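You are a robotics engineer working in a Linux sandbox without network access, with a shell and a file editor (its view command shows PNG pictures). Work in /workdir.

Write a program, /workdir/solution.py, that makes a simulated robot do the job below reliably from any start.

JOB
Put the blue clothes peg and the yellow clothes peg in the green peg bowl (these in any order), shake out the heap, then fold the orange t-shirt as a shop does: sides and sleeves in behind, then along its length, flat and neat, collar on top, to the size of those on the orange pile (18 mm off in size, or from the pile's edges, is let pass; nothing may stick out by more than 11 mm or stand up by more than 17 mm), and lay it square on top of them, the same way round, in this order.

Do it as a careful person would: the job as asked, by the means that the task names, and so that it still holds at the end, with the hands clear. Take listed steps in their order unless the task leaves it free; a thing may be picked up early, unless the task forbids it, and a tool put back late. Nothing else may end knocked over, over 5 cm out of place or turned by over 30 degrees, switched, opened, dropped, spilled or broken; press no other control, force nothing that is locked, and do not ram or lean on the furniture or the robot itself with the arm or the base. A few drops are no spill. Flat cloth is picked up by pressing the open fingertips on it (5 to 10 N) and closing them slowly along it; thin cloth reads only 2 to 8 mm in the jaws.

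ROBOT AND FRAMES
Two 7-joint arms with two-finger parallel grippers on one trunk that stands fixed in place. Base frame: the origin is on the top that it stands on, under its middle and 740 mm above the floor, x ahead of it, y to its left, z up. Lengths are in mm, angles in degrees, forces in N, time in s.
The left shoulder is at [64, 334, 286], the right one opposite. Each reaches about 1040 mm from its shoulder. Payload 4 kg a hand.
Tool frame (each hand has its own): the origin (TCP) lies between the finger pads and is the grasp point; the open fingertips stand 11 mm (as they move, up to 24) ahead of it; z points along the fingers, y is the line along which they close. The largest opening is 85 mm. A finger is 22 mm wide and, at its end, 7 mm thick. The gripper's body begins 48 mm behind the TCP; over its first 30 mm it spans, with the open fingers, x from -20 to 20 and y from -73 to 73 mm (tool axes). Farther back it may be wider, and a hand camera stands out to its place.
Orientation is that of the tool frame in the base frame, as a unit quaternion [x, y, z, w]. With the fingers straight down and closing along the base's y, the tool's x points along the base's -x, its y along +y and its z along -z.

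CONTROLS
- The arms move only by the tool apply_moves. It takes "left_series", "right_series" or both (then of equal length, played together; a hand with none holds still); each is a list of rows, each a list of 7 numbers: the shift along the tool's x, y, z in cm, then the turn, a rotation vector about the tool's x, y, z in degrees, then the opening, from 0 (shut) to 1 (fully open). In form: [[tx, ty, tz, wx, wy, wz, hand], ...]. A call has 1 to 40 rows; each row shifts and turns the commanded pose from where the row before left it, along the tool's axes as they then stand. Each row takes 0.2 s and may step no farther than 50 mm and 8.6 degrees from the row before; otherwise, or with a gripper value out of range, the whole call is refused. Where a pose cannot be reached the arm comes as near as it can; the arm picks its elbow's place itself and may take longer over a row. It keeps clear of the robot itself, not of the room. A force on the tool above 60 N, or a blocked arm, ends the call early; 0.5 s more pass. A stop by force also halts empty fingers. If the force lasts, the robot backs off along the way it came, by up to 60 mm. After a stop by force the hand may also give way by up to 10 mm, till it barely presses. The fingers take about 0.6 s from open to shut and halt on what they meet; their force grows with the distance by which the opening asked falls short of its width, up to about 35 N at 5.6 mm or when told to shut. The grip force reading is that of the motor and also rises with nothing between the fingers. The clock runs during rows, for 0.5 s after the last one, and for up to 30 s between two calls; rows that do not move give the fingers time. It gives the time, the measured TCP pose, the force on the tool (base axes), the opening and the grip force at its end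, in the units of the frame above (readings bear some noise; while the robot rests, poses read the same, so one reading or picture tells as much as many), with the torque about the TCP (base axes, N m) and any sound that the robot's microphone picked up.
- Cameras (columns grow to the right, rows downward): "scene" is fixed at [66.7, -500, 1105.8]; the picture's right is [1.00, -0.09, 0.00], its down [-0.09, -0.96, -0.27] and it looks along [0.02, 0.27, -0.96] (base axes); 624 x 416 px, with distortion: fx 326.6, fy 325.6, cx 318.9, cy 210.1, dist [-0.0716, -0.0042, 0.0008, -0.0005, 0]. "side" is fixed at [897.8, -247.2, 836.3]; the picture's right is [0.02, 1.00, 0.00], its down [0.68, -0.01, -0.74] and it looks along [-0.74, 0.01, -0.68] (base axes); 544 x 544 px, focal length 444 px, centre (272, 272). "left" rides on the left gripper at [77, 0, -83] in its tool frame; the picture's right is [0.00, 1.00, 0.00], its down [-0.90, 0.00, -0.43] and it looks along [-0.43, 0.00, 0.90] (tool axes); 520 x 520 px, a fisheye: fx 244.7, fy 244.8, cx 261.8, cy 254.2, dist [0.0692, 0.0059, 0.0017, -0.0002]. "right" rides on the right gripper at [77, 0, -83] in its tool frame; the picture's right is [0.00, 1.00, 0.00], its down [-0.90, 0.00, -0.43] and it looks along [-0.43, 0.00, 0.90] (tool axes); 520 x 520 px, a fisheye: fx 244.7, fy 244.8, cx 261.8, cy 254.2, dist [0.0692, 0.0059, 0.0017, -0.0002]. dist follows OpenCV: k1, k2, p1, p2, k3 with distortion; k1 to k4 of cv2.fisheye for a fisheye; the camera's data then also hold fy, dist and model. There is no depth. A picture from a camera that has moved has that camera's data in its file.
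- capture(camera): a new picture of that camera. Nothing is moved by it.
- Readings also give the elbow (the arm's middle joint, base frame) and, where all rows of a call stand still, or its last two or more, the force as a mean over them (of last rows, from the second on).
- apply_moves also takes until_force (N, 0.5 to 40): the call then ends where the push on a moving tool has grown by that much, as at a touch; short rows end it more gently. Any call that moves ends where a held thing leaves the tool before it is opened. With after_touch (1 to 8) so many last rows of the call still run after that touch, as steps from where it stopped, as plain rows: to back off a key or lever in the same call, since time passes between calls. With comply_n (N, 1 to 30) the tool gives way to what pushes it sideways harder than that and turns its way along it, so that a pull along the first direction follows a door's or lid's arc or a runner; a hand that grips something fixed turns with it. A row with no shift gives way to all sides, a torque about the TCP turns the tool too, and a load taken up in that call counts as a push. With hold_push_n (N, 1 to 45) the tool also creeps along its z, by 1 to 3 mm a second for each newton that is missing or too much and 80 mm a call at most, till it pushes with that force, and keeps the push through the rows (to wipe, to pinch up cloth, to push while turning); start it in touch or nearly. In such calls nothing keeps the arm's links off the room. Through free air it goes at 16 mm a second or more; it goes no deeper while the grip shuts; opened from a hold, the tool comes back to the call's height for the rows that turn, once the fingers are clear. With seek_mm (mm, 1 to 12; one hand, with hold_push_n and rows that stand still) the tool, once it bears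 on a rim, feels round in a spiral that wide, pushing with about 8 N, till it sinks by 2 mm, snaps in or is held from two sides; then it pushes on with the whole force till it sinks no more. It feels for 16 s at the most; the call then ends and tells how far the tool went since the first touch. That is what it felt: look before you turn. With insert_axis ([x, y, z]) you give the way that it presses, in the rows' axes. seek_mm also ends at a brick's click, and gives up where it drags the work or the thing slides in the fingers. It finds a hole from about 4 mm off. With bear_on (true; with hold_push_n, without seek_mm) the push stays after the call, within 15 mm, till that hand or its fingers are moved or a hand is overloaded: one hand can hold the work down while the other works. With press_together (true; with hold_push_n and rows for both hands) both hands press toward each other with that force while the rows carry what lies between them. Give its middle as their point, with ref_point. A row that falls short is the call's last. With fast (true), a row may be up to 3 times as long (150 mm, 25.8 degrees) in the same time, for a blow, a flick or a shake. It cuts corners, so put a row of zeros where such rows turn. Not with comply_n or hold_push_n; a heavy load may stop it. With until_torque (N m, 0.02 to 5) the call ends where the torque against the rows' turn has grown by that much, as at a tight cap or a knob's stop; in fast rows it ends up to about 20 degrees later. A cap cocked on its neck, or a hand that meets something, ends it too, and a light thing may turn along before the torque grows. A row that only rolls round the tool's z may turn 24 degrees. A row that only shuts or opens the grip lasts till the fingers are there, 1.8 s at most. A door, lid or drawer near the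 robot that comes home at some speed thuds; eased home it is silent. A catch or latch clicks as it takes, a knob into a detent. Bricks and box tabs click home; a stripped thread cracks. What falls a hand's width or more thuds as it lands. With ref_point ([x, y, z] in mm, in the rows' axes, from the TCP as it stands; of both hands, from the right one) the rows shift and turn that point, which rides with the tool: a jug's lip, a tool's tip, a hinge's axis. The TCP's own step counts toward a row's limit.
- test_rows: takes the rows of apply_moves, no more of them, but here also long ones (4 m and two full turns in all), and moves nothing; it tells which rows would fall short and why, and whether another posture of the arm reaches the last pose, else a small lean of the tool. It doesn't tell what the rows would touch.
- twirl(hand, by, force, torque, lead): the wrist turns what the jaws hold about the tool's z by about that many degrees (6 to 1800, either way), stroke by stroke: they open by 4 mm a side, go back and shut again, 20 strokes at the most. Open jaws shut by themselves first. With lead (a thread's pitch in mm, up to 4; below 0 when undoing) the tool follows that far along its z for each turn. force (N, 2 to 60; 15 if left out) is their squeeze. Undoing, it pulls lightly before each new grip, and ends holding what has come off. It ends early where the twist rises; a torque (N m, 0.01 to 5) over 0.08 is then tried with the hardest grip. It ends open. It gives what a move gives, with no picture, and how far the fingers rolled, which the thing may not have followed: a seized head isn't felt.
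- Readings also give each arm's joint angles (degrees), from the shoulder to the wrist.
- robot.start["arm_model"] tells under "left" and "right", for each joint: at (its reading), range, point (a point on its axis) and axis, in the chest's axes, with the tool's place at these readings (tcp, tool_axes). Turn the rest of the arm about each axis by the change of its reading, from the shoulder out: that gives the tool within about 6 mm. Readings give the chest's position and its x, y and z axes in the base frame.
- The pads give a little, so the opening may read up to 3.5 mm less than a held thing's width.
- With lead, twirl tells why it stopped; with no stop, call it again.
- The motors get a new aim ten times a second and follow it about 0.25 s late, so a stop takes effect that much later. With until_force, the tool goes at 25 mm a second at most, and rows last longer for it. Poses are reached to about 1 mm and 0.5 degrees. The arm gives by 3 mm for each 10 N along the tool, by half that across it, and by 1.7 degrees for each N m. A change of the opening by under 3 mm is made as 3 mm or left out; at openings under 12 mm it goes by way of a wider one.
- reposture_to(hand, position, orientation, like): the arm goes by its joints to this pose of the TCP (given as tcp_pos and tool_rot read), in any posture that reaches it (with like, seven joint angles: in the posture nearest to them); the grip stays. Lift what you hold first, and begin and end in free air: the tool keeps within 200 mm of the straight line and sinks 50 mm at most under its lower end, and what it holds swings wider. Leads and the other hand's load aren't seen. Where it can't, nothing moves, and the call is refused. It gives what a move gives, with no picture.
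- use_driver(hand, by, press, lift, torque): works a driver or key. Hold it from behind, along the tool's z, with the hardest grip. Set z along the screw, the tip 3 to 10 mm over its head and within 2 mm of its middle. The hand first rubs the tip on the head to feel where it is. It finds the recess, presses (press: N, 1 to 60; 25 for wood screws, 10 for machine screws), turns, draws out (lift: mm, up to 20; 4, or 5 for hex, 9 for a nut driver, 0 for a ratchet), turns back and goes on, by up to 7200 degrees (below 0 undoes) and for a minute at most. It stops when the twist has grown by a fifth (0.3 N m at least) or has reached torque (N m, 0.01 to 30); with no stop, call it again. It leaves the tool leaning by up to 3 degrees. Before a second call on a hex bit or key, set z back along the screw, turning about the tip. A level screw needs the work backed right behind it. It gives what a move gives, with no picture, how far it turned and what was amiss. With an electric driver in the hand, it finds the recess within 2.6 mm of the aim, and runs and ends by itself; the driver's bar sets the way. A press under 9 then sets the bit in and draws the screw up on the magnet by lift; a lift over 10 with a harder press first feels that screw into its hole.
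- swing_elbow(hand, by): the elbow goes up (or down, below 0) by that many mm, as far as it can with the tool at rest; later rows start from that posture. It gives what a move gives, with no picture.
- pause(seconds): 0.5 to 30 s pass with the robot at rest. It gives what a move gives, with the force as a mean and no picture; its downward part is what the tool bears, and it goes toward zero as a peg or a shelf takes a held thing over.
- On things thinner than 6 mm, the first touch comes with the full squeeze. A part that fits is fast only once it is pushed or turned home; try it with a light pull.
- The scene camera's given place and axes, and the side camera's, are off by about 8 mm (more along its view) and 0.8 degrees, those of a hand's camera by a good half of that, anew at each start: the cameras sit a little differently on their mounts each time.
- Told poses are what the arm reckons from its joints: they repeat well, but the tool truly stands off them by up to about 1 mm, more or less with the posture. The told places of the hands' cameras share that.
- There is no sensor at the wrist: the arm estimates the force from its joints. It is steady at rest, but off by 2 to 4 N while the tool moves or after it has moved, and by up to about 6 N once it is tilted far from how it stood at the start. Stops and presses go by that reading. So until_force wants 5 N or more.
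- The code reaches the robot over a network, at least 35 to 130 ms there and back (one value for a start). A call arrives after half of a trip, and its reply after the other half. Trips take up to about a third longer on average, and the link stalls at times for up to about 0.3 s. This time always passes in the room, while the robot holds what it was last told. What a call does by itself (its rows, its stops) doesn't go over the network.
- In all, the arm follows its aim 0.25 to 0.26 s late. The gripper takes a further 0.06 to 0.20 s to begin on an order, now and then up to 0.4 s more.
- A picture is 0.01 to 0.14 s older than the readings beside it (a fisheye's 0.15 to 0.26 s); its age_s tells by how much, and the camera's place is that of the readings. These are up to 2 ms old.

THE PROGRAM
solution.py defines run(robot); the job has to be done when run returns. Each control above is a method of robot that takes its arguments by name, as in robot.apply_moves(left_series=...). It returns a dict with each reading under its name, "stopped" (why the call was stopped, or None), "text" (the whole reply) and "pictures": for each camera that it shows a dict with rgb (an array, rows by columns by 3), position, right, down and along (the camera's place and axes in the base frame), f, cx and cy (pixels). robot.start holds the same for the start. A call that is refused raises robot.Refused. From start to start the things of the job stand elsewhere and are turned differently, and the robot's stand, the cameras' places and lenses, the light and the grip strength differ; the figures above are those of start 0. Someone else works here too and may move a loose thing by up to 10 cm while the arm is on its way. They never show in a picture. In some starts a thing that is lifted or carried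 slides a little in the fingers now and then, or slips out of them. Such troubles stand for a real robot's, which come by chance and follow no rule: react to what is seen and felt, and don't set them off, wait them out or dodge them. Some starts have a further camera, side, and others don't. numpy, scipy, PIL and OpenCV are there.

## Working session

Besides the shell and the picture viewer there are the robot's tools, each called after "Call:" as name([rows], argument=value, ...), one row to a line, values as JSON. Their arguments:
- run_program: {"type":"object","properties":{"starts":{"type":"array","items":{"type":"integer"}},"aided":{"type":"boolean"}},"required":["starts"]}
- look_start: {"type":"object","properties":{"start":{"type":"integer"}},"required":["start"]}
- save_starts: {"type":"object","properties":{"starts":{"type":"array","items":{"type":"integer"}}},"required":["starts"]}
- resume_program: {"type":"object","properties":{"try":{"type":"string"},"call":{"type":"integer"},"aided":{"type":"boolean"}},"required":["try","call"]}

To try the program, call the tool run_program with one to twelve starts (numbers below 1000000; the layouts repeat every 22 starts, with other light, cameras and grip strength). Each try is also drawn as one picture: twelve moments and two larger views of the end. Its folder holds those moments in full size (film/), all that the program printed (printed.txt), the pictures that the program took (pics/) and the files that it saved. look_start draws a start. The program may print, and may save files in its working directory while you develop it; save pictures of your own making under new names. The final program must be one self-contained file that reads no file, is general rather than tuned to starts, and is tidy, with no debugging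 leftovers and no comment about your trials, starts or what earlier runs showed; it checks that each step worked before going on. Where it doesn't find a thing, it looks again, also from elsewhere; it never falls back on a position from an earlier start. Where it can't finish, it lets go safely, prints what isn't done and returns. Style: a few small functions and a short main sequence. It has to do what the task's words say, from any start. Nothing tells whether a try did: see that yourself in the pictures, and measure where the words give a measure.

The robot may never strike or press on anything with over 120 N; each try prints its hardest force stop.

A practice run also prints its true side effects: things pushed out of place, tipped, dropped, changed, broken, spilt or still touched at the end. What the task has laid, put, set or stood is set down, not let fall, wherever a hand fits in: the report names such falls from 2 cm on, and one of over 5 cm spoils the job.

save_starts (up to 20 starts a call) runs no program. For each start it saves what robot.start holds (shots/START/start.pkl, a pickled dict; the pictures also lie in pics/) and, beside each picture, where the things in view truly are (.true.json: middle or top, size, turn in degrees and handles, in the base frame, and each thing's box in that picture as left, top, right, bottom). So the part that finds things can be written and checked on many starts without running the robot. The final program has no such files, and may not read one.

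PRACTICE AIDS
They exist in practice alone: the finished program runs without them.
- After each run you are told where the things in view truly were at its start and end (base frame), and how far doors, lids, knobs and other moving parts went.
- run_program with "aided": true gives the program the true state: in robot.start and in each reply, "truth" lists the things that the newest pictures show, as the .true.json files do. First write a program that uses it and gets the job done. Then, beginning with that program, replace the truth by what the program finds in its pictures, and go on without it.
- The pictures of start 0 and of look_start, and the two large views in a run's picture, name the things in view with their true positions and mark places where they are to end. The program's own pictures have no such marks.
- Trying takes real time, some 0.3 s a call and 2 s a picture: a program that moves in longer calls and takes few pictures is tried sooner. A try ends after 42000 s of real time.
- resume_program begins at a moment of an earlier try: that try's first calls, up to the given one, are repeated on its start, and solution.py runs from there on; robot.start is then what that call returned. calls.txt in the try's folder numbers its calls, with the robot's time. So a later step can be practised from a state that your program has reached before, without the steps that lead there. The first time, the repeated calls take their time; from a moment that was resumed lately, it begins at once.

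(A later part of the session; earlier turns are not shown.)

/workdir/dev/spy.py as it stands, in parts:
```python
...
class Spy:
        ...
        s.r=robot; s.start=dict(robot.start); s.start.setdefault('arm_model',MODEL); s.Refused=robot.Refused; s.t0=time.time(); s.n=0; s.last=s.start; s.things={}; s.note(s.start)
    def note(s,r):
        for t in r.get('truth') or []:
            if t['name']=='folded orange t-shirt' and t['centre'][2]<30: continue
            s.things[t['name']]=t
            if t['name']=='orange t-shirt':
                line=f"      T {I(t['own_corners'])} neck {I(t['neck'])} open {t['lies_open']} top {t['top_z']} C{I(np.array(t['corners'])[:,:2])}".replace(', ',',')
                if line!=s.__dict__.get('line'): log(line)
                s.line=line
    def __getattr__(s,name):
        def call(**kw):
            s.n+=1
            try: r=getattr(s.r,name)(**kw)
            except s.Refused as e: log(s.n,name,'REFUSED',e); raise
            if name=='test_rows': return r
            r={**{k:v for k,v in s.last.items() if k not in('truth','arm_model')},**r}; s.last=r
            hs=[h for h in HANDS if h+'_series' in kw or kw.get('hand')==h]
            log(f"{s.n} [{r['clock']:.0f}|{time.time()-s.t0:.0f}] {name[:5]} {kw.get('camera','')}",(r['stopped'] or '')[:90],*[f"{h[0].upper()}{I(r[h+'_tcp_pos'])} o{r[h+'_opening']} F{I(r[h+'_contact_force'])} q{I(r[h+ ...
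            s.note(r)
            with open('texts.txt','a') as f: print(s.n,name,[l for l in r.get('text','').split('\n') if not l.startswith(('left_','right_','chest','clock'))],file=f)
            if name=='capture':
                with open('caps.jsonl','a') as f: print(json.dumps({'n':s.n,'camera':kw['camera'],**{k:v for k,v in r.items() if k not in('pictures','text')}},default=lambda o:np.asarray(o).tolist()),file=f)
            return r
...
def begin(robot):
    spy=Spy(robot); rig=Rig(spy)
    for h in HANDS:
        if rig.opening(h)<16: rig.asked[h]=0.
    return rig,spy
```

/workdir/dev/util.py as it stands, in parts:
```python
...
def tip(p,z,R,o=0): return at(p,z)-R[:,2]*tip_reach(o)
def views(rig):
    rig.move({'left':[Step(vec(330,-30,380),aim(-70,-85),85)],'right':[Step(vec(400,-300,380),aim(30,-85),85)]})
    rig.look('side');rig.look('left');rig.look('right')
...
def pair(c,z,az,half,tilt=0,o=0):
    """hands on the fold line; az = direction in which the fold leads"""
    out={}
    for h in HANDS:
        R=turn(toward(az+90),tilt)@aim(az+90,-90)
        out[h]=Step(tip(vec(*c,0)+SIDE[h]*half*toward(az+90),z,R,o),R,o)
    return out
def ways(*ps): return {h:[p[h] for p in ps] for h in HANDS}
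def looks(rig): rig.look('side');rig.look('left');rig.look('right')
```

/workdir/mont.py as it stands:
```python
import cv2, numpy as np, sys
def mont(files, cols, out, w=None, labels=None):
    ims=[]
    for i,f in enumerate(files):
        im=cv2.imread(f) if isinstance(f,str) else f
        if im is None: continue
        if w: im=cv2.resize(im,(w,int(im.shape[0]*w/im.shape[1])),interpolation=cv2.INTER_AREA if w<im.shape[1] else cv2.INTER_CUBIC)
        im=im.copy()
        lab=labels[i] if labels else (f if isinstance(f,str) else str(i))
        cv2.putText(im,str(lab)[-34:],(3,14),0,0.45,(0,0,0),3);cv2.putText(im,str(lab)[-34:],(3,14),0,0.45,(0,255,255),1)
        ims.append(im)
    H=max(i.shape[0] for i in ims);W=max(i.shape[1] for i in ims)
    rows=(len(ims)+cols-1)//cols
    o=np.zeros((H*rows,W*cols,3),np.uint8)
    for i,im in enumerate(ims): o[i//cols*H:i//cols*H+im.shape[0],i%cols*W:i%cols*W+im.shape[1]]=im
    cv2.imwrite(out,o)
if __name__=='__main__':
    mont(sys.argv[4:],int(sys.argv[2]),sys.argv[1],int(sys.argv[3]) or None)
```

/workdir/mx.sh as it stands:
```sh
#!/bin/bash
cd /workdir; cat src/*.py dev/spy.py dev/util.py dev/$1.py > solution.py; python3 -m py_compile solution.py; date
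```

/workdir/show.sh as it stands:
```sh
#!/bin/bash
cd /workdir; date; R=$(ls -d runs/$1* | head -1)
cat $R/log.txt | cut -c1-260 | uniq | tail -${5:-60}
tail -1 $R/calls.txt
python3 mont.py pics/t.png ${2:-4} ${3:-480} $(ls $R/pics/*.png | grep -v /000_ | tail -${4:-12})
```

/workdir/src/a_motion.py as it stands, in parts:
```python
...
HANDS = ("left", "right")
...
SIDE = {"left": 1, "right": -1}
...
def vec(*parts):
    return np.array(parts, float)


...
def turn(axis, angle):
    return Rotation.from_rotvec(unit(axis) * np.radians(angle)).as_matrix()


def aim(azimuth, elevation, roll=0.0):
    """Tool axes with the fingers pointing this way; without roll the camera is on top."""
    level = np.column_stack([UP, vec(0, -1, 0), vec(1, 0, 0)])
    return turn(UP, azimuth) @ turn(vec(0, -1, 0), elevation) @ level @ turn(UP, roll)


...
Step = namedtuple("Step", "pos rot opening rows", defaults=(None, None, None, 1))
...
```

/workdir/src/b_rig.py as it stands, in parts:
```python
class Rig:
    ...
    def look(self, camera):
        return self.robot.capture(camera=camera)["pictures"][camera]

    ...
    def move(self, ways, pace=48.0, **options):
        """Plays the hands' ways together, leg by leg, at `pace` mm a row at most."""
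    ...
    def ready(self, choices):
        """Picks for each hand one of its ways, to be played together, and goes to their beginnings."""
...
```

View /workdir/pics/t.png

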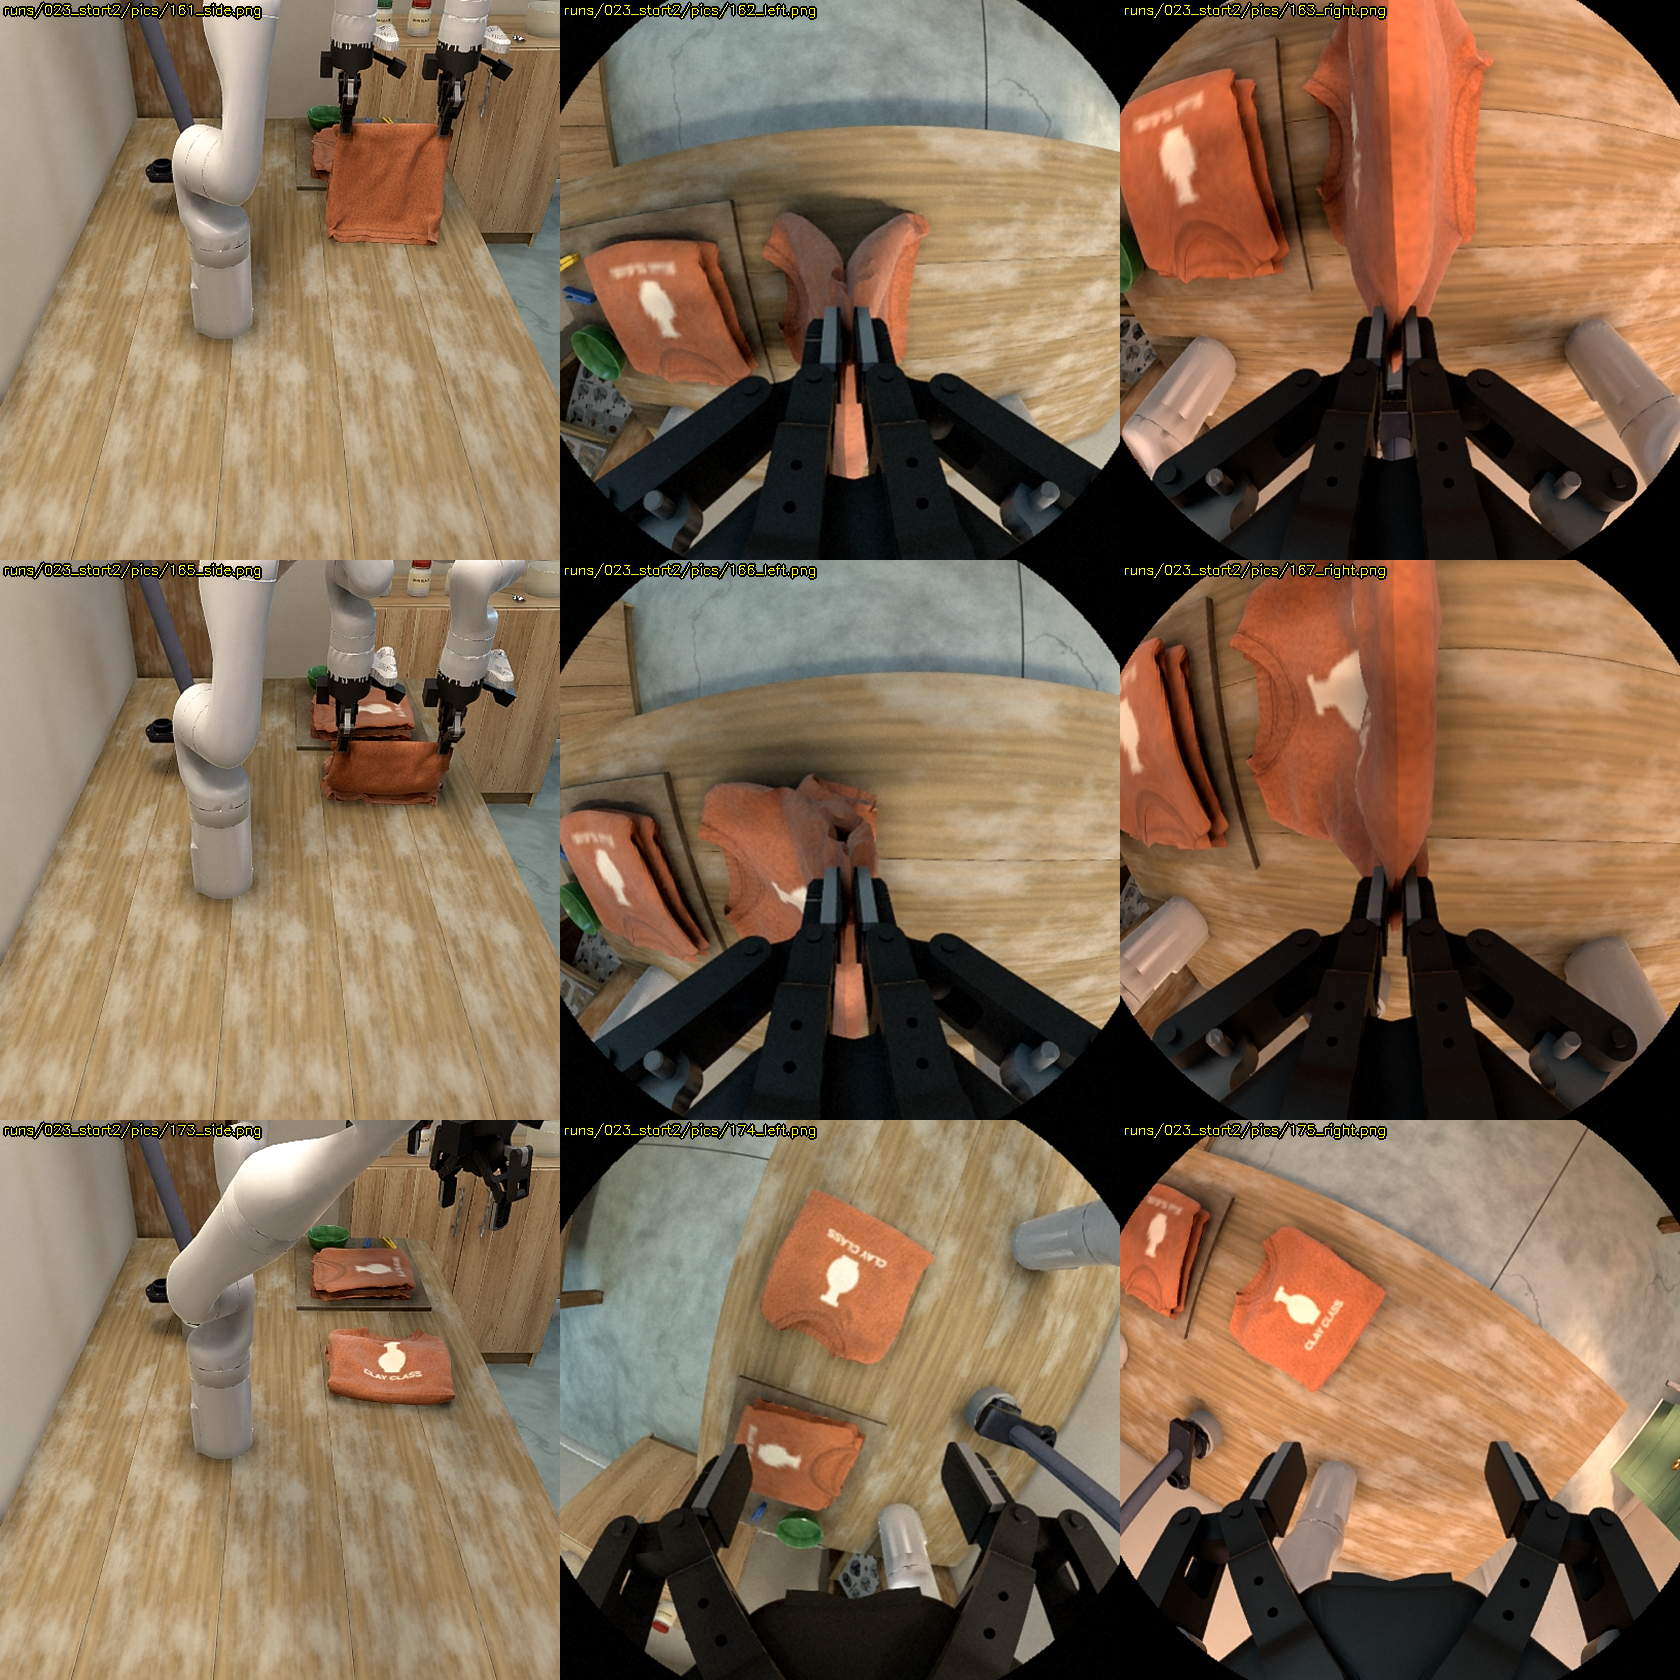

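```bash
cd /workdir && cat > dev/e10.py <<'E'
def run(robot):
    rig,spy=begin(robot)
    az=-93
    for y,z in ((10,200),(10,212),(10,222),(-20,222),(-50,212),(-90,175),(-150,110),(-60,220),(-60,300)):
        rig.move(ways(pair((400,y),z,az,91)),pace=30); rig.look('left')
    looks(rig)
E
./mx.sh e10
```

```text
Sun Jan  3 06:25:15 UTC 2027
```

Call:
resume_program(try="022_start2", call=116, aided=true)

```text
start 2: the program ran to its end; ended at 243 s after 21 calls; force stops 0; side effects: pile board was pushed out of place; class tee is still touched; picture: runs/024_start2/film.png
truly, at the start (base frame, mm): blue clothes peg middle [363.0, 19.0, 20.0], turned 83.0 degrees; green peg bowl middle [260.0, 8.0, 32.0], turned -84.0 degrees; yellow clothes peg middle [423.0, 24.0, 20.0], turned 107.0 degrees; orange t-shirt middle [141.0, -650.0, 35.0], its own corners (two of the hem, then the upper outer ends) [[221.0, -653.0, 2.0], [145.0, -674.0, 2.0], [122.0, -551.0, 1.0], [203.0, -721.0, 3.0]], the middle of its top edge [47.0, -601.0, 2.0], 18% lying open; folded orange t-shirt middle [344.0, -175.0, 43.0], turned 96.0 degrees; folded orange t-shirt middle [340.0, -182.0, 22.0], turned 93.0 degrees; shirt board middle [333.0, -109.0, 6.0], turned 95.0 degrees
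truly, at the end (base frame, mm): blue clothes peg middle [381.0, 414.0, 20.0], turned 78.0 degrees; green peg bowl middle [278.0, 410.0, 32.0], turned -89.0 degrees; yellow clothes peg middle [441.0, 413.0, 20.0], turned 102.0 degrees; orange t-shirt middle [395.0, -60.0, 201.0], its own corners (two of the hem, then the upper outer ends) [[309.0, -58.0, 86.0], [499.0, -71.0, 83.0], [397.0, -76.0, 154.0], [402.0, -46.0, 140.0]], the middle of its top edge [401.0, -39.0, 89.0], 10% lying open; folded orange t-shirt middle [346.0, 221.0, 43.0], turned 91.0 degrees; folded orange t-shirt middle [340.0, 215.0, 22.0], turned 88.0 degrees
```

```bash
cd /workdir && ./show.sh 024 4 480 15 60 | grep -v captu
```

```text
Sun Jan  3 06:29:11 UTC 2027
      T [[283,-333,2],[400,-337,2],[330,-19,1],[396,11,6]] neck [375,77,2] open 0.51 top 31.0 C[[466,67],[262,76],[231,-327],[443,-347]]
1 [233|33] apply   L[492,6,219] o5.6 F[1,0,0] q[36,36,-1,73,0,72,-34] R[309,15,219] o5.9 F[0,-1,-1] q[52,21,-2,98,1,62,-58]
      T [[329,-46,2],[457,-49,2],[389,-11,51],[408,25,37]] neck [403,69,2] open 0.18 top 216.0 C[[490,74],[287,68],[285,-57],[493,-74]]
      T [[329,-46,2],[457,-49,2],[389,-10,51],[408,25,38]] neck [403,69,2] open 0.18 top 216.0 C[[490,74],[287,68],[285,-57],[493,-74]]
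3 [234|47] apply   L[491,5,236] o5.6 F[0,2,0] q[36,34,-1,72,0,74,-34] R[309,15,237] o5.9 F[0,-2,0] q[53,20,-2,96,1,65,-58]
      T [[312,-17,2],[467,-32,2],[389,-9,67],[407,26,54]] neck [402,48,4] open 0.14 top 233.0 C[[504,48],[288,63],[277,-32],[493,-59]]
      T [[312,-17,2],[467,-32,2],[389,-9,67],[407,26,54]] neck [402,47,4] open 0.14 top 233.0 C[[504,49],[288,63],[277,-31],[493,-59]]
5 [235|55] apply   L[491,5,247] o5.6 F[1,1,1] q[37,34,-1,70,1,76,-34] R[309,16,246] o5.9 F[0,-2,0] q[52,19,-2,94,1,66,-58]
      T [[309,12,7],[486,-6,5],[390,-7,77],[408,27,64]] neck [402,38,13] open 0.11 top 244.0 C[[507,42],[290,62],[281,-17],[493,-35]]
      T [[309,12,7],[485,-6,5],[390,-7,77],[408,27,64]] neck [402,39,13] open 0.11 top 244.0 C[[507,43],[290,63],[280,-16],[494,-37]]
7 [236|66] apply   L[491,-25,246] o5.6 F[0,0,0] q[39,37,-1,66,1,78,-37] R[309,-16,247] o5.9 F[1,0,1] q[50,16,-2,99,1,64,-55]
      T [[308,-36,8],[486,-43,3],[389,-46,79],[406,-12,64]] neck [400,-3,12] open 0.12 top 243.0 C[[504,9],[288,22],[278,-66],[490,-78]]
      T [[306,-34,8],[484,-43,3],[389,-45,78],[406,-11,64]] neck [399,-1,12] open 0.12 top 243.0 C[[504,10],[288,24],[277,-66],[490,-77]]
9 [237|85] apply   L[491,-54,238] o5.6 F[2,0,-1] q[41,40,-1,62,0,79,-39] R[309,-46,236] o5.9 F[1,-2,0] q[48,14,-1,104,0,62,-52]
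      T [[308,-32,5],[484,-46,3],[391,-68,68],[407,-33,55]] neck [403,-12,5] open 0.11 top 234.0 C[[506,-7],[289,4],[276,-64],[481,-96]]
      T [[308,-32,5],[484,-46,3],[391,-68,68],[407,-33,55]] neck [403,-13,4] open 0.12 top 234.0 C[[506,-7],[289,3],[276,-64],[481,-96]]
11 [238|96] apply   L[491,-95,199] o5.6 F[-1,1,0] q[44,46,-1,58,1,77,-42] R[309,-85,199] o5.9 F[0,0,1] q[44,13,0,113,0,54,-48]
      T [[307,-36,5],[488,-48,7],[392,-104,28],[402,-70,16]] neck [403,-9,2] open 0.16 top 196.0 C[[510,-114],[506,-14],[281,-17],[273,-103]]
      T [[307,-36,5],[489,-48,7],[392,-103,28],[402,-70,16]] neck [403,-9,2] open 0.16 top 196.0 C[[510,-114],[499,-7],[281,-17],[273,-103]]
13 [240|110] apply   L[491,-155,135] o5.6 F[1,0,0] q[48,55,0,50,0,75,-46] R[308,-145,134] o5.9 F[2,-1,2] q[37,16,1,126,-1,38,-39]
      T [[306,-38,5],[492,-54,7],[391,-112,5],[399,-75,4]] neck [402,-8,2] open 0.23 top 132.0 C[[508,-18],[281,-25],[280,-159],[512,-168]]
15 [241|128] apply   L[491,-63,244] o5.6 F[0,0,0] q[42,40,-1,60,0,80,-39] R[309,-55,244] o5.9 F[1,-1,2] q[46,12,-2,104,0,63,-51]
      T [[309,-47,8],[498,-60,3],[396,-69,73],[401,-39,60]] neck [401,-25,11] open 0.12 top 241.0 C[[510,-20],[280,-15],[274,-80],[506,-89]]
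      T [[310,-50,7],[498,-61,3],[395,-72,74],[402,-42,60]] neck [401,-27,10] open 0.11 top 241.0 C[[510,-22],[280,-16],[274,-80],[507,-89]]
17 [242|141] apply   L[491,-65,325] o5.6 F[0,0,0] q[42,40,-1,45,0,95,-39] R[309,-56,325] o5.9 F[1,-1,0] q[46,9,-2,94,0,78,-51]
      T [[310,-54,86],[497,-67,83],[397,-75,153],[402,-45,140]] neck [401,-37,90] open 0.1 top 322.0 C[[511,-27],[282,-18],[275,-81],[505,-94]]
      T [[309,-55,86],[498,-68,83],[397,-75,153],[402,-45,140]] neck [401,-37,90] open 0.11 top 322.0 C[[511,-28],[281,-18],[275,-81],[505,-95]]
      T [[308,-55,86],[498,-69,83],[396,-75,154],[402,-45,140]] neck [400,-38,89] open 0.11 top 322.0 C[[510,-29],[281,-18],[274,-82],[506,-96]]
      T [[309,-57,86],[498,-70,83],[396,-75,154],[402,-45,140]] neck [401,-38,89] open 0.11 top 322.0 C[[511,-30],[281,-19],[274,-83],[493,-108]]
      T [[309,-58,86],[498,-71,83],[397,-76,154],[402,-46,140]] neck [401,-39,89] open 0.1 top 322.0 C[[511,-30],[282,-19],[274,-84],[492,-108]]
```

View /workdir/pics/t.png

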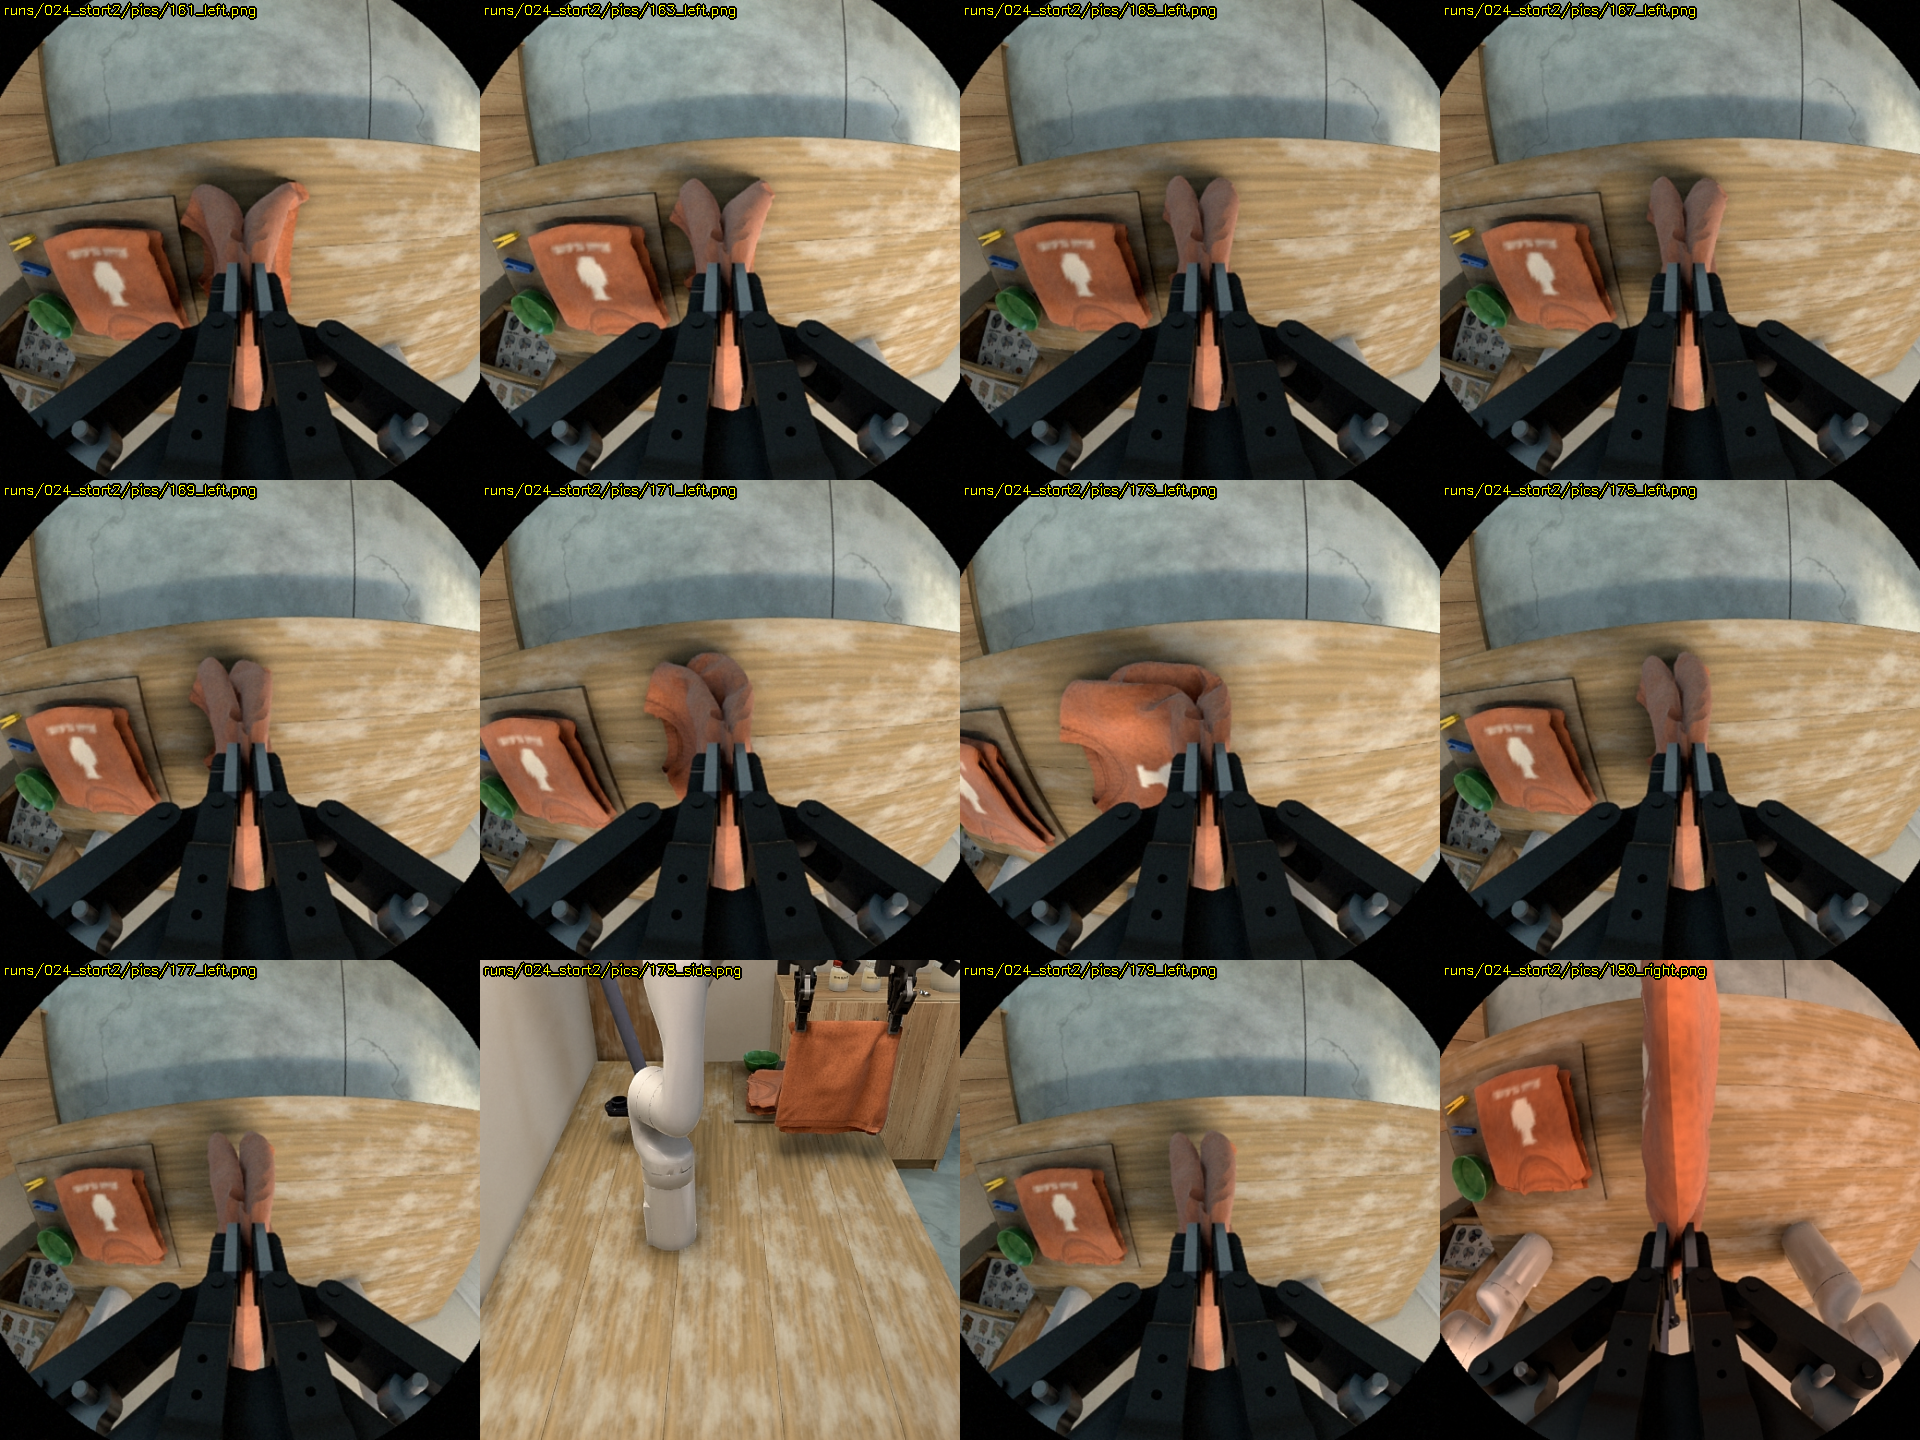

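```bash
cd /workdir && cat >> dev/util.py <<'E'
def tuck(rig,P,Rs,s,H=175,o=40,rows=1):
    z=0.5
    rig.move({h:[Step(tip(P[h],60,Rs[h],o),Rs[h],o),Step(tip(P[h],z+9,Rs[h],o)),Step(tip(P[h],z,Rs[h],o),rows=2)] for h in P})
    rig.move({h:[Step(tip(P[h],z+1,Rs[h],0),opening=0,rows=rows)] for h in P})
    rig.move({h:[Step(tip(vec(*P[h])+(s*(H-10),SIDE[h]*2),H,Rs[h])),Step(tip(vec(*P[h])+(0,SIDE[h]*2),25,Rs[h])),Step(tip(vec(*P[h])+(-s*12,SIDE[h]*2),7,Rs[h]),rows=2)] for h in HANDS},pace=40)
    rig.move({h:[Step(tip(vec(*P[h])+(-s*20,0),14,Rs[h]),opening=36,rows=2),Step(tip(vec(*P[h])+(-s*25,0),60,Rs[h]),rows=2)] for h in HANDS})
E
cat > dev/e10.py <<'E'
def run(robot):
    rig,spy=begin(robot)
    tuck(rig,{'left':(466,66),'right':(417,-335)},{'left':aim(-90,-90),'right':turn(vec(0,1,0),5)@aim(90,-90)},-1)
    views(rig)
    tuck(rig,{'left':(280,70),'right':(271,-335)},{'left':aim(-90,-90),'right':turn(vec(0,1,0),12)@aim(90,-90)},1)
    views(rig)
    c=(358,-127);az=-93
    W=ways(pair(c,70,az,80,0,44),pair(c,12,az,80,0,44),pair(c,2,az,80,0,44),pair(c,3,az,80,0,0),pair(c,250,az,81),pair((330,50),330,-45,81,5),pair((205,219),310,1,81,20),pair((420,222),85,1,81,20),pair((440,222),66,1,81,20))
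    w=rig.ready({'left':[W['left']],'right':[W['right']]})
    rig.move({h:w[h][1:3] for h in w})
    rig.move({h:w[h][3:4] for h in w})
    rig.move({h:w[h][4:7] for h in w},pace=40)
    looks(rig)
    rig.move({h:w[h][7:] for h in w},pace=30)
    rig.move(ways(pair((446,222),68,1,81,20,36),pair((470,222),120,1,81,20,40)),pace=15)
    rig.move({'left':[Step(vec(400,380,280),aim(-60,-80),85)],'right':[Step(vec(340,0,220),aim(70,-60),85)]})
    looks(rig)
E
./mx.sh e10
```

```text
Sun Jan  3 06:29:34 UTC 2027
```

Call:
resume_program(try="019_start2", call=94, aided=true)

```text
start 2: the program ran to its end; ended at 238 s after 30 calls; force stops 0; side effects: pile board was pushed out of place; picture: runs/025_start2/film.png
truly, at the start (base frame, mm): blue clothes peg middle [363.0, 19.0, 20.0], turned 83.0 degrees; green peg bowl middle [260.0, 8.0, 32.0], turned -84.0 degrees; yellow clothes peg middle [423.0, 24.0, 20.0], turned 107.0 degrees; orange t-shirt middle [141.0, -650.0, 35.0], its own corners (two of the hem, then the upper outer ends) [[221.0, -653.0, 2.0], [145.0, -674.0, 2.0], [122.0, -551.0, 1.0], [203.0, -721.0, 3.0]], the middle of its top edge [47.0, -601.0, 2.0], 18% lying open; folded orange t-shirt middle [344.0, -175.0, 43.0], turned 96.0 degrees; folded orange t-shirt middle [340.0, -182.0, 22.0], turned 93.0 degrees; shirt board middle [333.0, -109.0, 6.0], turned 95.0 degrees
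truly, at the end (base frame, mm): blue clothes peg middle [381.0, 414.0, 20.0], turned 78.0 degrees; green peg bowl middle [278.0, 410.0, 32.0], turned -89.0 degrees; yellow clothes peg middle [441.0, 413.0, 20.0], turned 102.0 degrees; orange t-shirt middle [339.0, 221.0, 65.0], its own corners (two of the hem, then the upper outer ends) [[237.0, 144.0, 59.0], [273.0, 326.0, 29.0], [276.0, 253.0, 59.0], [256.0, 205.0, 66.0]], the middle of its top edge [226.0, 228.0, 52.0], 31% lying open; folded orange t-shirt middle [346.0, 221.0, 43.0], turned 91.0 degrees; folded orange t-shirt middle [340.0, 215.0, 22.0], turned 88.0 degrees; shirt board middle [341.0, 289.0, 6.0], turned 90.0 degrees
```

```bash
cd /workdir && ./show.sh 025 3 560 9 60 | grep -v captu
```

```text
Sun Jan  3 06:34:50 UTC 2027
      T [[180,-351,10],[491,-358,8],[569,-25,-48],[171,-3,1]] neck [372,88,2] open 0.88 top 25.0 C[[491,-358],[548,41],[176,58],[167,-351]]
1 [192|8] apply   L[465,66,25] o40.3 F[-1,1,5] q[25,45,-12,98,14,38,45] R[423,-334,26] o40.9 F[1,-1,10] q[-18,40,-24,118,29,32,63]
      T [[180,-351,9],[491,-358,9],[569,-25,-48],[171,-3,1]] neck [373,88,2] open 0.89 top 25.0 C[[491,-358],[555,33],[176,58],[167,-351]]
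2 [193|23] apply   L[467,65,26] o4.0 F[0,-1,6] q[25,46,-12,98,14,38,45] R[418,-335,27] o4.0 F[1,-1,12] q[-18,40,-24,118,29,32,62]
      T [[185,-352,11],[471,-359,14],[570,-12,-43],[173,0,1]] neck [391,87,2] open 0.85 top 29.0 C[[471,-359],[562,25],[192,62],[173,-353]]
3 [196|58] apply   L[477,69,30] o4.0 F[0,1,3] q[24,46,-12,96,13,40,47] R[429,-337,28] o4.0 F[-2,-2,6] q[-18,41,-25,116,28,34,64]
      T [[190,-350,11],[374,-347,2],[344,4,1],[173,1,1]] neck [401,91,2] open 0.7 top 30.0 C[[476,94],[201,63],[178,-350],[438,-359]]
4 [198|70] apply   L[490,67,83] o36.0 F[0,0,0] q[23,42,-13,92,12,48,49] R[444,-335,83] o36.3 F[0,-2,0] q[-21,36,-29,111,24,45,68]
      T [[190,-350,11],[373,-347,1],[344,4,1],[174,1,1]] neck [401,92,2] open 0.71 top 30.0 C[[482,85],[201,63],[178,-350],[437,-360]]
5 [201|72] apply   L[330,-30,380] o85.2 F[1,0,-1] q[40,16,-17,75,4,85,14] R[400,-299,380] o85.2 F[0,-2,2] q[-24,2,-27,92,-2,82,27]
9 [204|81] apply   L[280,69,24] o40.3 F[0,1,8] q[42,35,-10,126,16,19,24] R[279,-337,26] o41.2 F[2,-1,9] q[-15,35,-18,137,27,23,63]
      T [[190,-350,11],[373,-347,1],[344,4,1],[174,1,1]] neck [401,92,2] open 0.71 top 30.0 C[[482,85],[193,56],[178,-350],[437,-360]]
10 [205|92] apply   L[280,69,27] o3.7 F[1,0,6] q[42,35,-10,126,16,20,24] R[273,-336,25] o15.2 F[-1,-1,10] q[-14,35,-18,138,27,23,63]
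      T [[194,-351,12],[369,-351,1],[345,4,1],[176,8,1]] neck [385,92,4] open 0.68 top 33.0 C[[479,82],[211,59],[184,-351],[434,-362]]
11 [209|126] apply   L[268,73,30] o3.1 F[2,0,3] q[43,34,-11,128,18,19,21] R[265,-337,29] o2.5 F[2,-1,6] q[-15,34,-18,139,27,23,62]
      T [[325,-349,2],[369,-350,2],[343,3,1],[390,38,6]] neck [373,95,7] open 0.51 top 32.0 C[[473,82],[268,97],[253,-355],[431,-362]]
12 [210|133] apply   L[254,70,85] o36.3 F[0,0,0] q[40,25,-16,126,14,30,22] R[251,-335,83] o36.3 F[-2,-2,0] q[-24,23,-28,139,18,34,70]
      T [[331,-348,2],[369,-350,1],[343,3,1],[390,38,6]] neck [375,95,2] open 0.51 top 31.0 C[[473,82],[258,96],[260,-355],[432,-362]]
13 [212|135] apply   L[332,-29,378] o85.2 F[2,-1,0] q[40,16,-16,75,3,84,14] R[401,-300,380] o85.2 F[0,-1,1] q[-26,2,-30,92,-1,82,26]
   plan left room 1.00 way [0] of 1 cpu 0.08
   plan right room -0.03 way [0] of 1 cpu 0.08
17 [216|139] apply   L[437,-132,93] o44.3 F[1,1,1] q[52,50,1,69,-1,61,-47]
18 [220|142] repos   R[278,-123,92] o85.2 F[1,-2,2] q[50,21,9,131,-7,29,-38]
19 [221|147] apply   L[438,-131,26] o45.0 F[-1,1,4] q[51,55,1,72,-2,53,-47] R[279,-123,26] o44.0 F[1,-3,8] q[48,32,5,134,-11,14,-36]
      T [[331,-348,2],[369,-350,1],[343,3,1],[390,38,6]] neck [375,95,2] open 0.51 top 31.0 C[[473,82],[258,95],[260,-355],[432,-362]]
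20 [223|166] apply   L[439,-131,28] o2.8 F[0,0,4] q[51,55,1,72,-1,53,-46] R[279,-122,29] o6.8 F[-1,1,11] q[47,32,4,134,-11,14,-35]
      T [[324,-333,2],[376,-341,2],[344,-5,1],[395,26,6]] neck [381,85,2] open 0.49 top 29.0 C[[479,65],[261,86],[254,-338],[432,-349]]
21 [228|215] apply   L[214,299,331] o2.8 F[1,2,0] q[33,-7,24,112,-1,95,-101] R[215,138,329] o4.0 F[0,-2,1] q[58,33,-6,61,-14,96,28]
      T [[198,146,83],[212,332,84],[204,248,129],[193,206,114]] neck [170,237,91] open 0.12 top 325.0 C[[236,112],[243,326],[136,334],[156,106]]
      T [[197,146,83],[213,333,84],[204,249,129],[193,206,114]] neck [170,237,91] open 0.12 top 325.0 C[[235,112],[243,327],[137,335],[155,107]]
      T [[198,146,83],[215,335,85],[205,249,129],[194,207,114]] neck [172,237,91] open 0.12 top 325.0 C[[236,112],[238,336],[140,336],[154,107]]
      T [[200,146,82],[218,335,85],[206,249,129],[196,207,114]] neck [174,237,91] open 0.12 top 325.0 C[[237,113],[240,336],[142,336],[154,107]]
25 [232|265] apply   L[446,305,89] o2.8 F[-2,1,0] q[19,42,27,96,-18,67,-76] R[451,142,90] o4.0 F[-2,-2,4] q[43,65,-3,40,-11,90,48]
      T [[238,144,59],[274,327,29],[276,253,59],[257,205,66]] neck [228,229,53] open 0.3 top 89.0 C[[442,119],[438,327],[255,359],[245,87]]
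26 [234|276] apply   L[476,303,142] o38.4 F[0,2,1] q[19,41,28,87,-16,77,-78] R[480,141,140] o40.9 F[1,-2,2] q[41,69,-3,22,-11,104,47]
      T [[237,144,59],[273,326,29],[276,253,59],[256,205,66]] neck [226,228,52] open 0.31 top 88.0 C[[446,117],[449,319],[254,359],[244,88]]
27 [238|279] apply   L[400,379,281] o85.2 F[0,1,0] q[-10,5,7,108,-11,66,82] R[340,0,221] o82.8 F[1,-1,2] q[30,9,-10,124,-33,25,58]
```

View /workdir/pics/t.png

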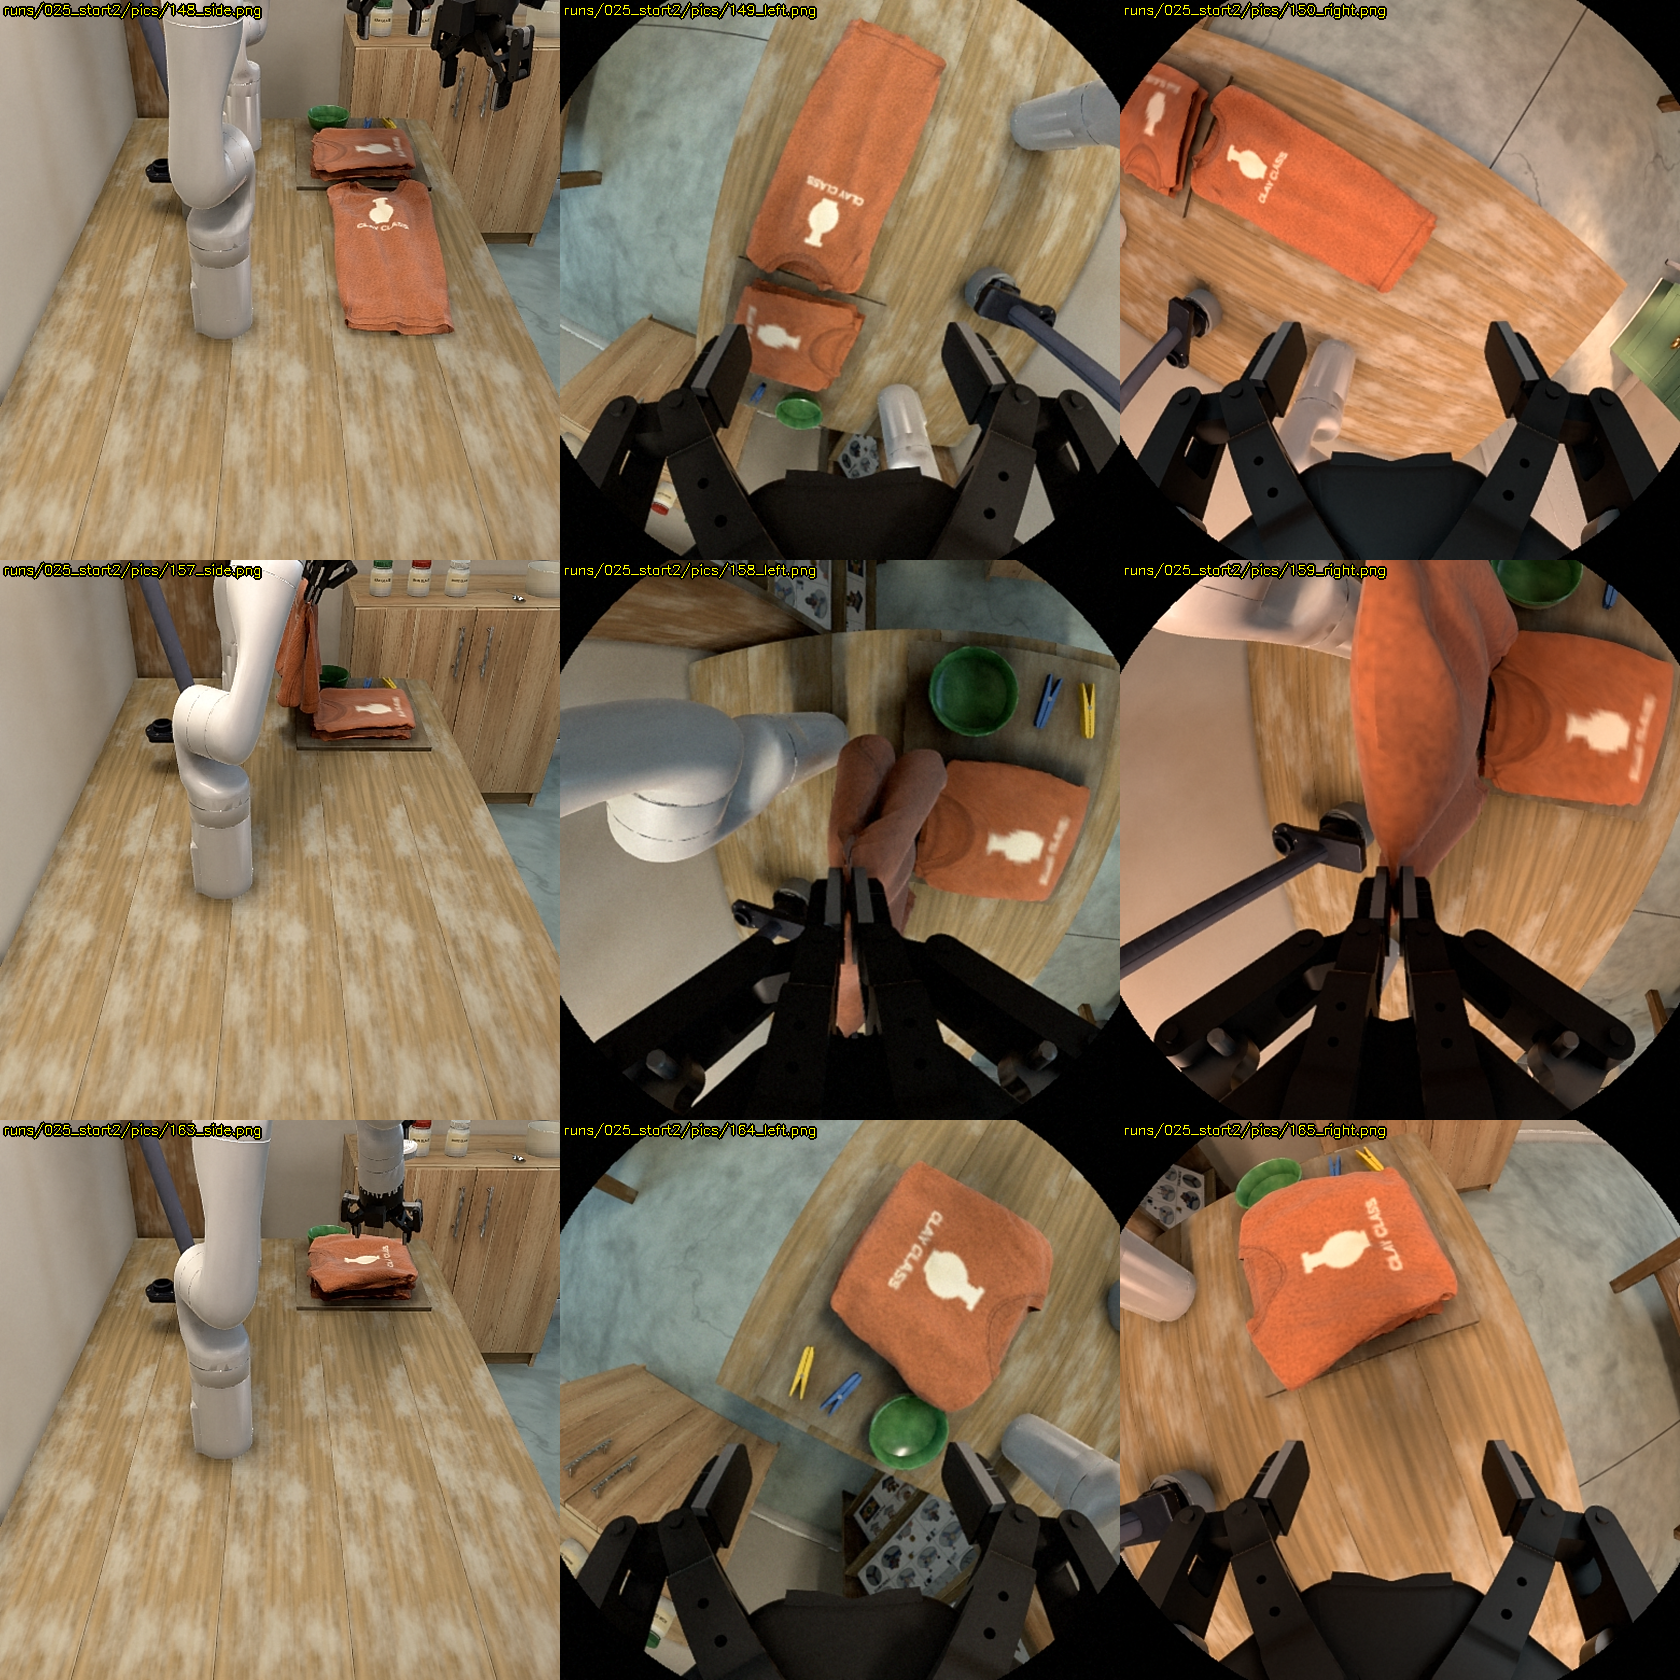

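```bash
cd /workdir && cat > dev/e10.py <<'E'
def run(robot):
    rig,spy=begin(robot)
    c=(358,-133);az=-93;H=86;o=60
    W=ways(pair(c,70,az,H,0,o),pair(c,12,az,H,0,o),pair(c,2,az,H,0,o),pair(c,3,az,H,0,0),pair(c,250,az,H),pair((330,50),330,-45,H,5),pair((215,219),300,1,H,20),pair((425,222),85,1,H,20),pair((445,222),66,1,H,20))
    w=rig.ready({'left':[W['left']],'right':[W['right']]})
    rig.move({h:w[h][1:3] for h in w})
    rig.move({h:[Step(rows=3),Step(opening=0)] for h in w},hold_push_n=9)
    looks(rig)
    rig.move({h:w[h][4:5] for h in w},pace=40)
    rig.move({h:w[h][5:7] for h in w},pace=40)
    looks(rig)
    rig.move({h:w[h][7:] for h in w},pace=30)
    rig.move(ways(pair((451,222),68,1,H,20,36),pair((475,222),120,1,H,20,40)),pace=15)
    rig.move({'left':[Step(vec(400,380,280),aim(-60,-80),85)],'right':[Step(vec(340,0,220),aim(70,-60),85)]})
    looks(rig)
E
./mx.sh e10; sed -i 's/if line!=s.__dict__.get(.line.): log(line)/if line!=s.__dict__.get("line") and not quiet: log(line)/; s/def note(s,r):/def note(s,r,quiet=False):/; s/            s.note(r)$/            s.note(r,name=="capture")/' dev/spy.py; ./mx.sh e10
```

```text
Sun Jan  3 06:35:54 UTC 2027
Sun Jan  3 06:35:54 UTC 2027
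```

Call:
resume_program(try="025_start2", call=110, aided=true)

```text
start 2: the program ran to its end; ended at 244 s after 18 calls; force stops 0; side effects: pile board was pushed out of place; picture: runs/026_start2/film.png
truly, at the start (base frame, mm): blue clothes peg middle [363.0, 19.0, 20.0], turned 83.0 degrees; green peg bowl middle [260.0, 8.0, 32.0], turned -84.0 degrees; yellow clothes peg middle [423.0, 24.0, 20.0], turned 107.0 degrees; orange t-shirt middle [141.0, -650.0, 35.0], its own corners (two of the hem, then the upper outer ends) [[221.0, -653.0, 2.0], [145.0, -674.0, 2.0], [122.0, -551.0, 1.0], [203.0, -721.0, 3.0]], the middle of its top edge [47.0, -601.0, 2.0], 18% lying open; folded orange t-shirt middle [344.0, -175.0, 43.0], turned 96.0 degrees; folded orange t-shirt middle [340.0, -182.0, 22.0], turned 93.0 degrees; shirt board middle [333.0, -109.0, 6.0], turned 95.0 degrees
truly, at the end (base frame, mm): blue clothes peg middle [381.0, 414.0, 20.0], turned 78.0 degrees; green peg bowl middle [278.0, 410.0, 32.0], turned -89.0 degrees; yellow clothes peg middle [441.0, 413.0, 20.0], turned 102.0 degrees; orange t-shirt middle [357.0, 222.0, 67.0], its own corners (two of the hem, then the upper outer ends) [[271.0, 165.0, 74.0], [270.0, 302.0, 69.0], [297.0, 239.0, 60.0], [283.0, 219.0, 60.0]], the middle of its top edge [242.0, 232.0, 55.0], 30% lying open; folded orange t-shirt middle [346.0, 221.0, 43.0], turned 91.0 degrees; folded orange t-shirt middle [340.0, 215.0, 22.0], turned 88.0 degrees; shirt board middle [341.0, 289.0, 6.0], turned 90.0 degrees
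```

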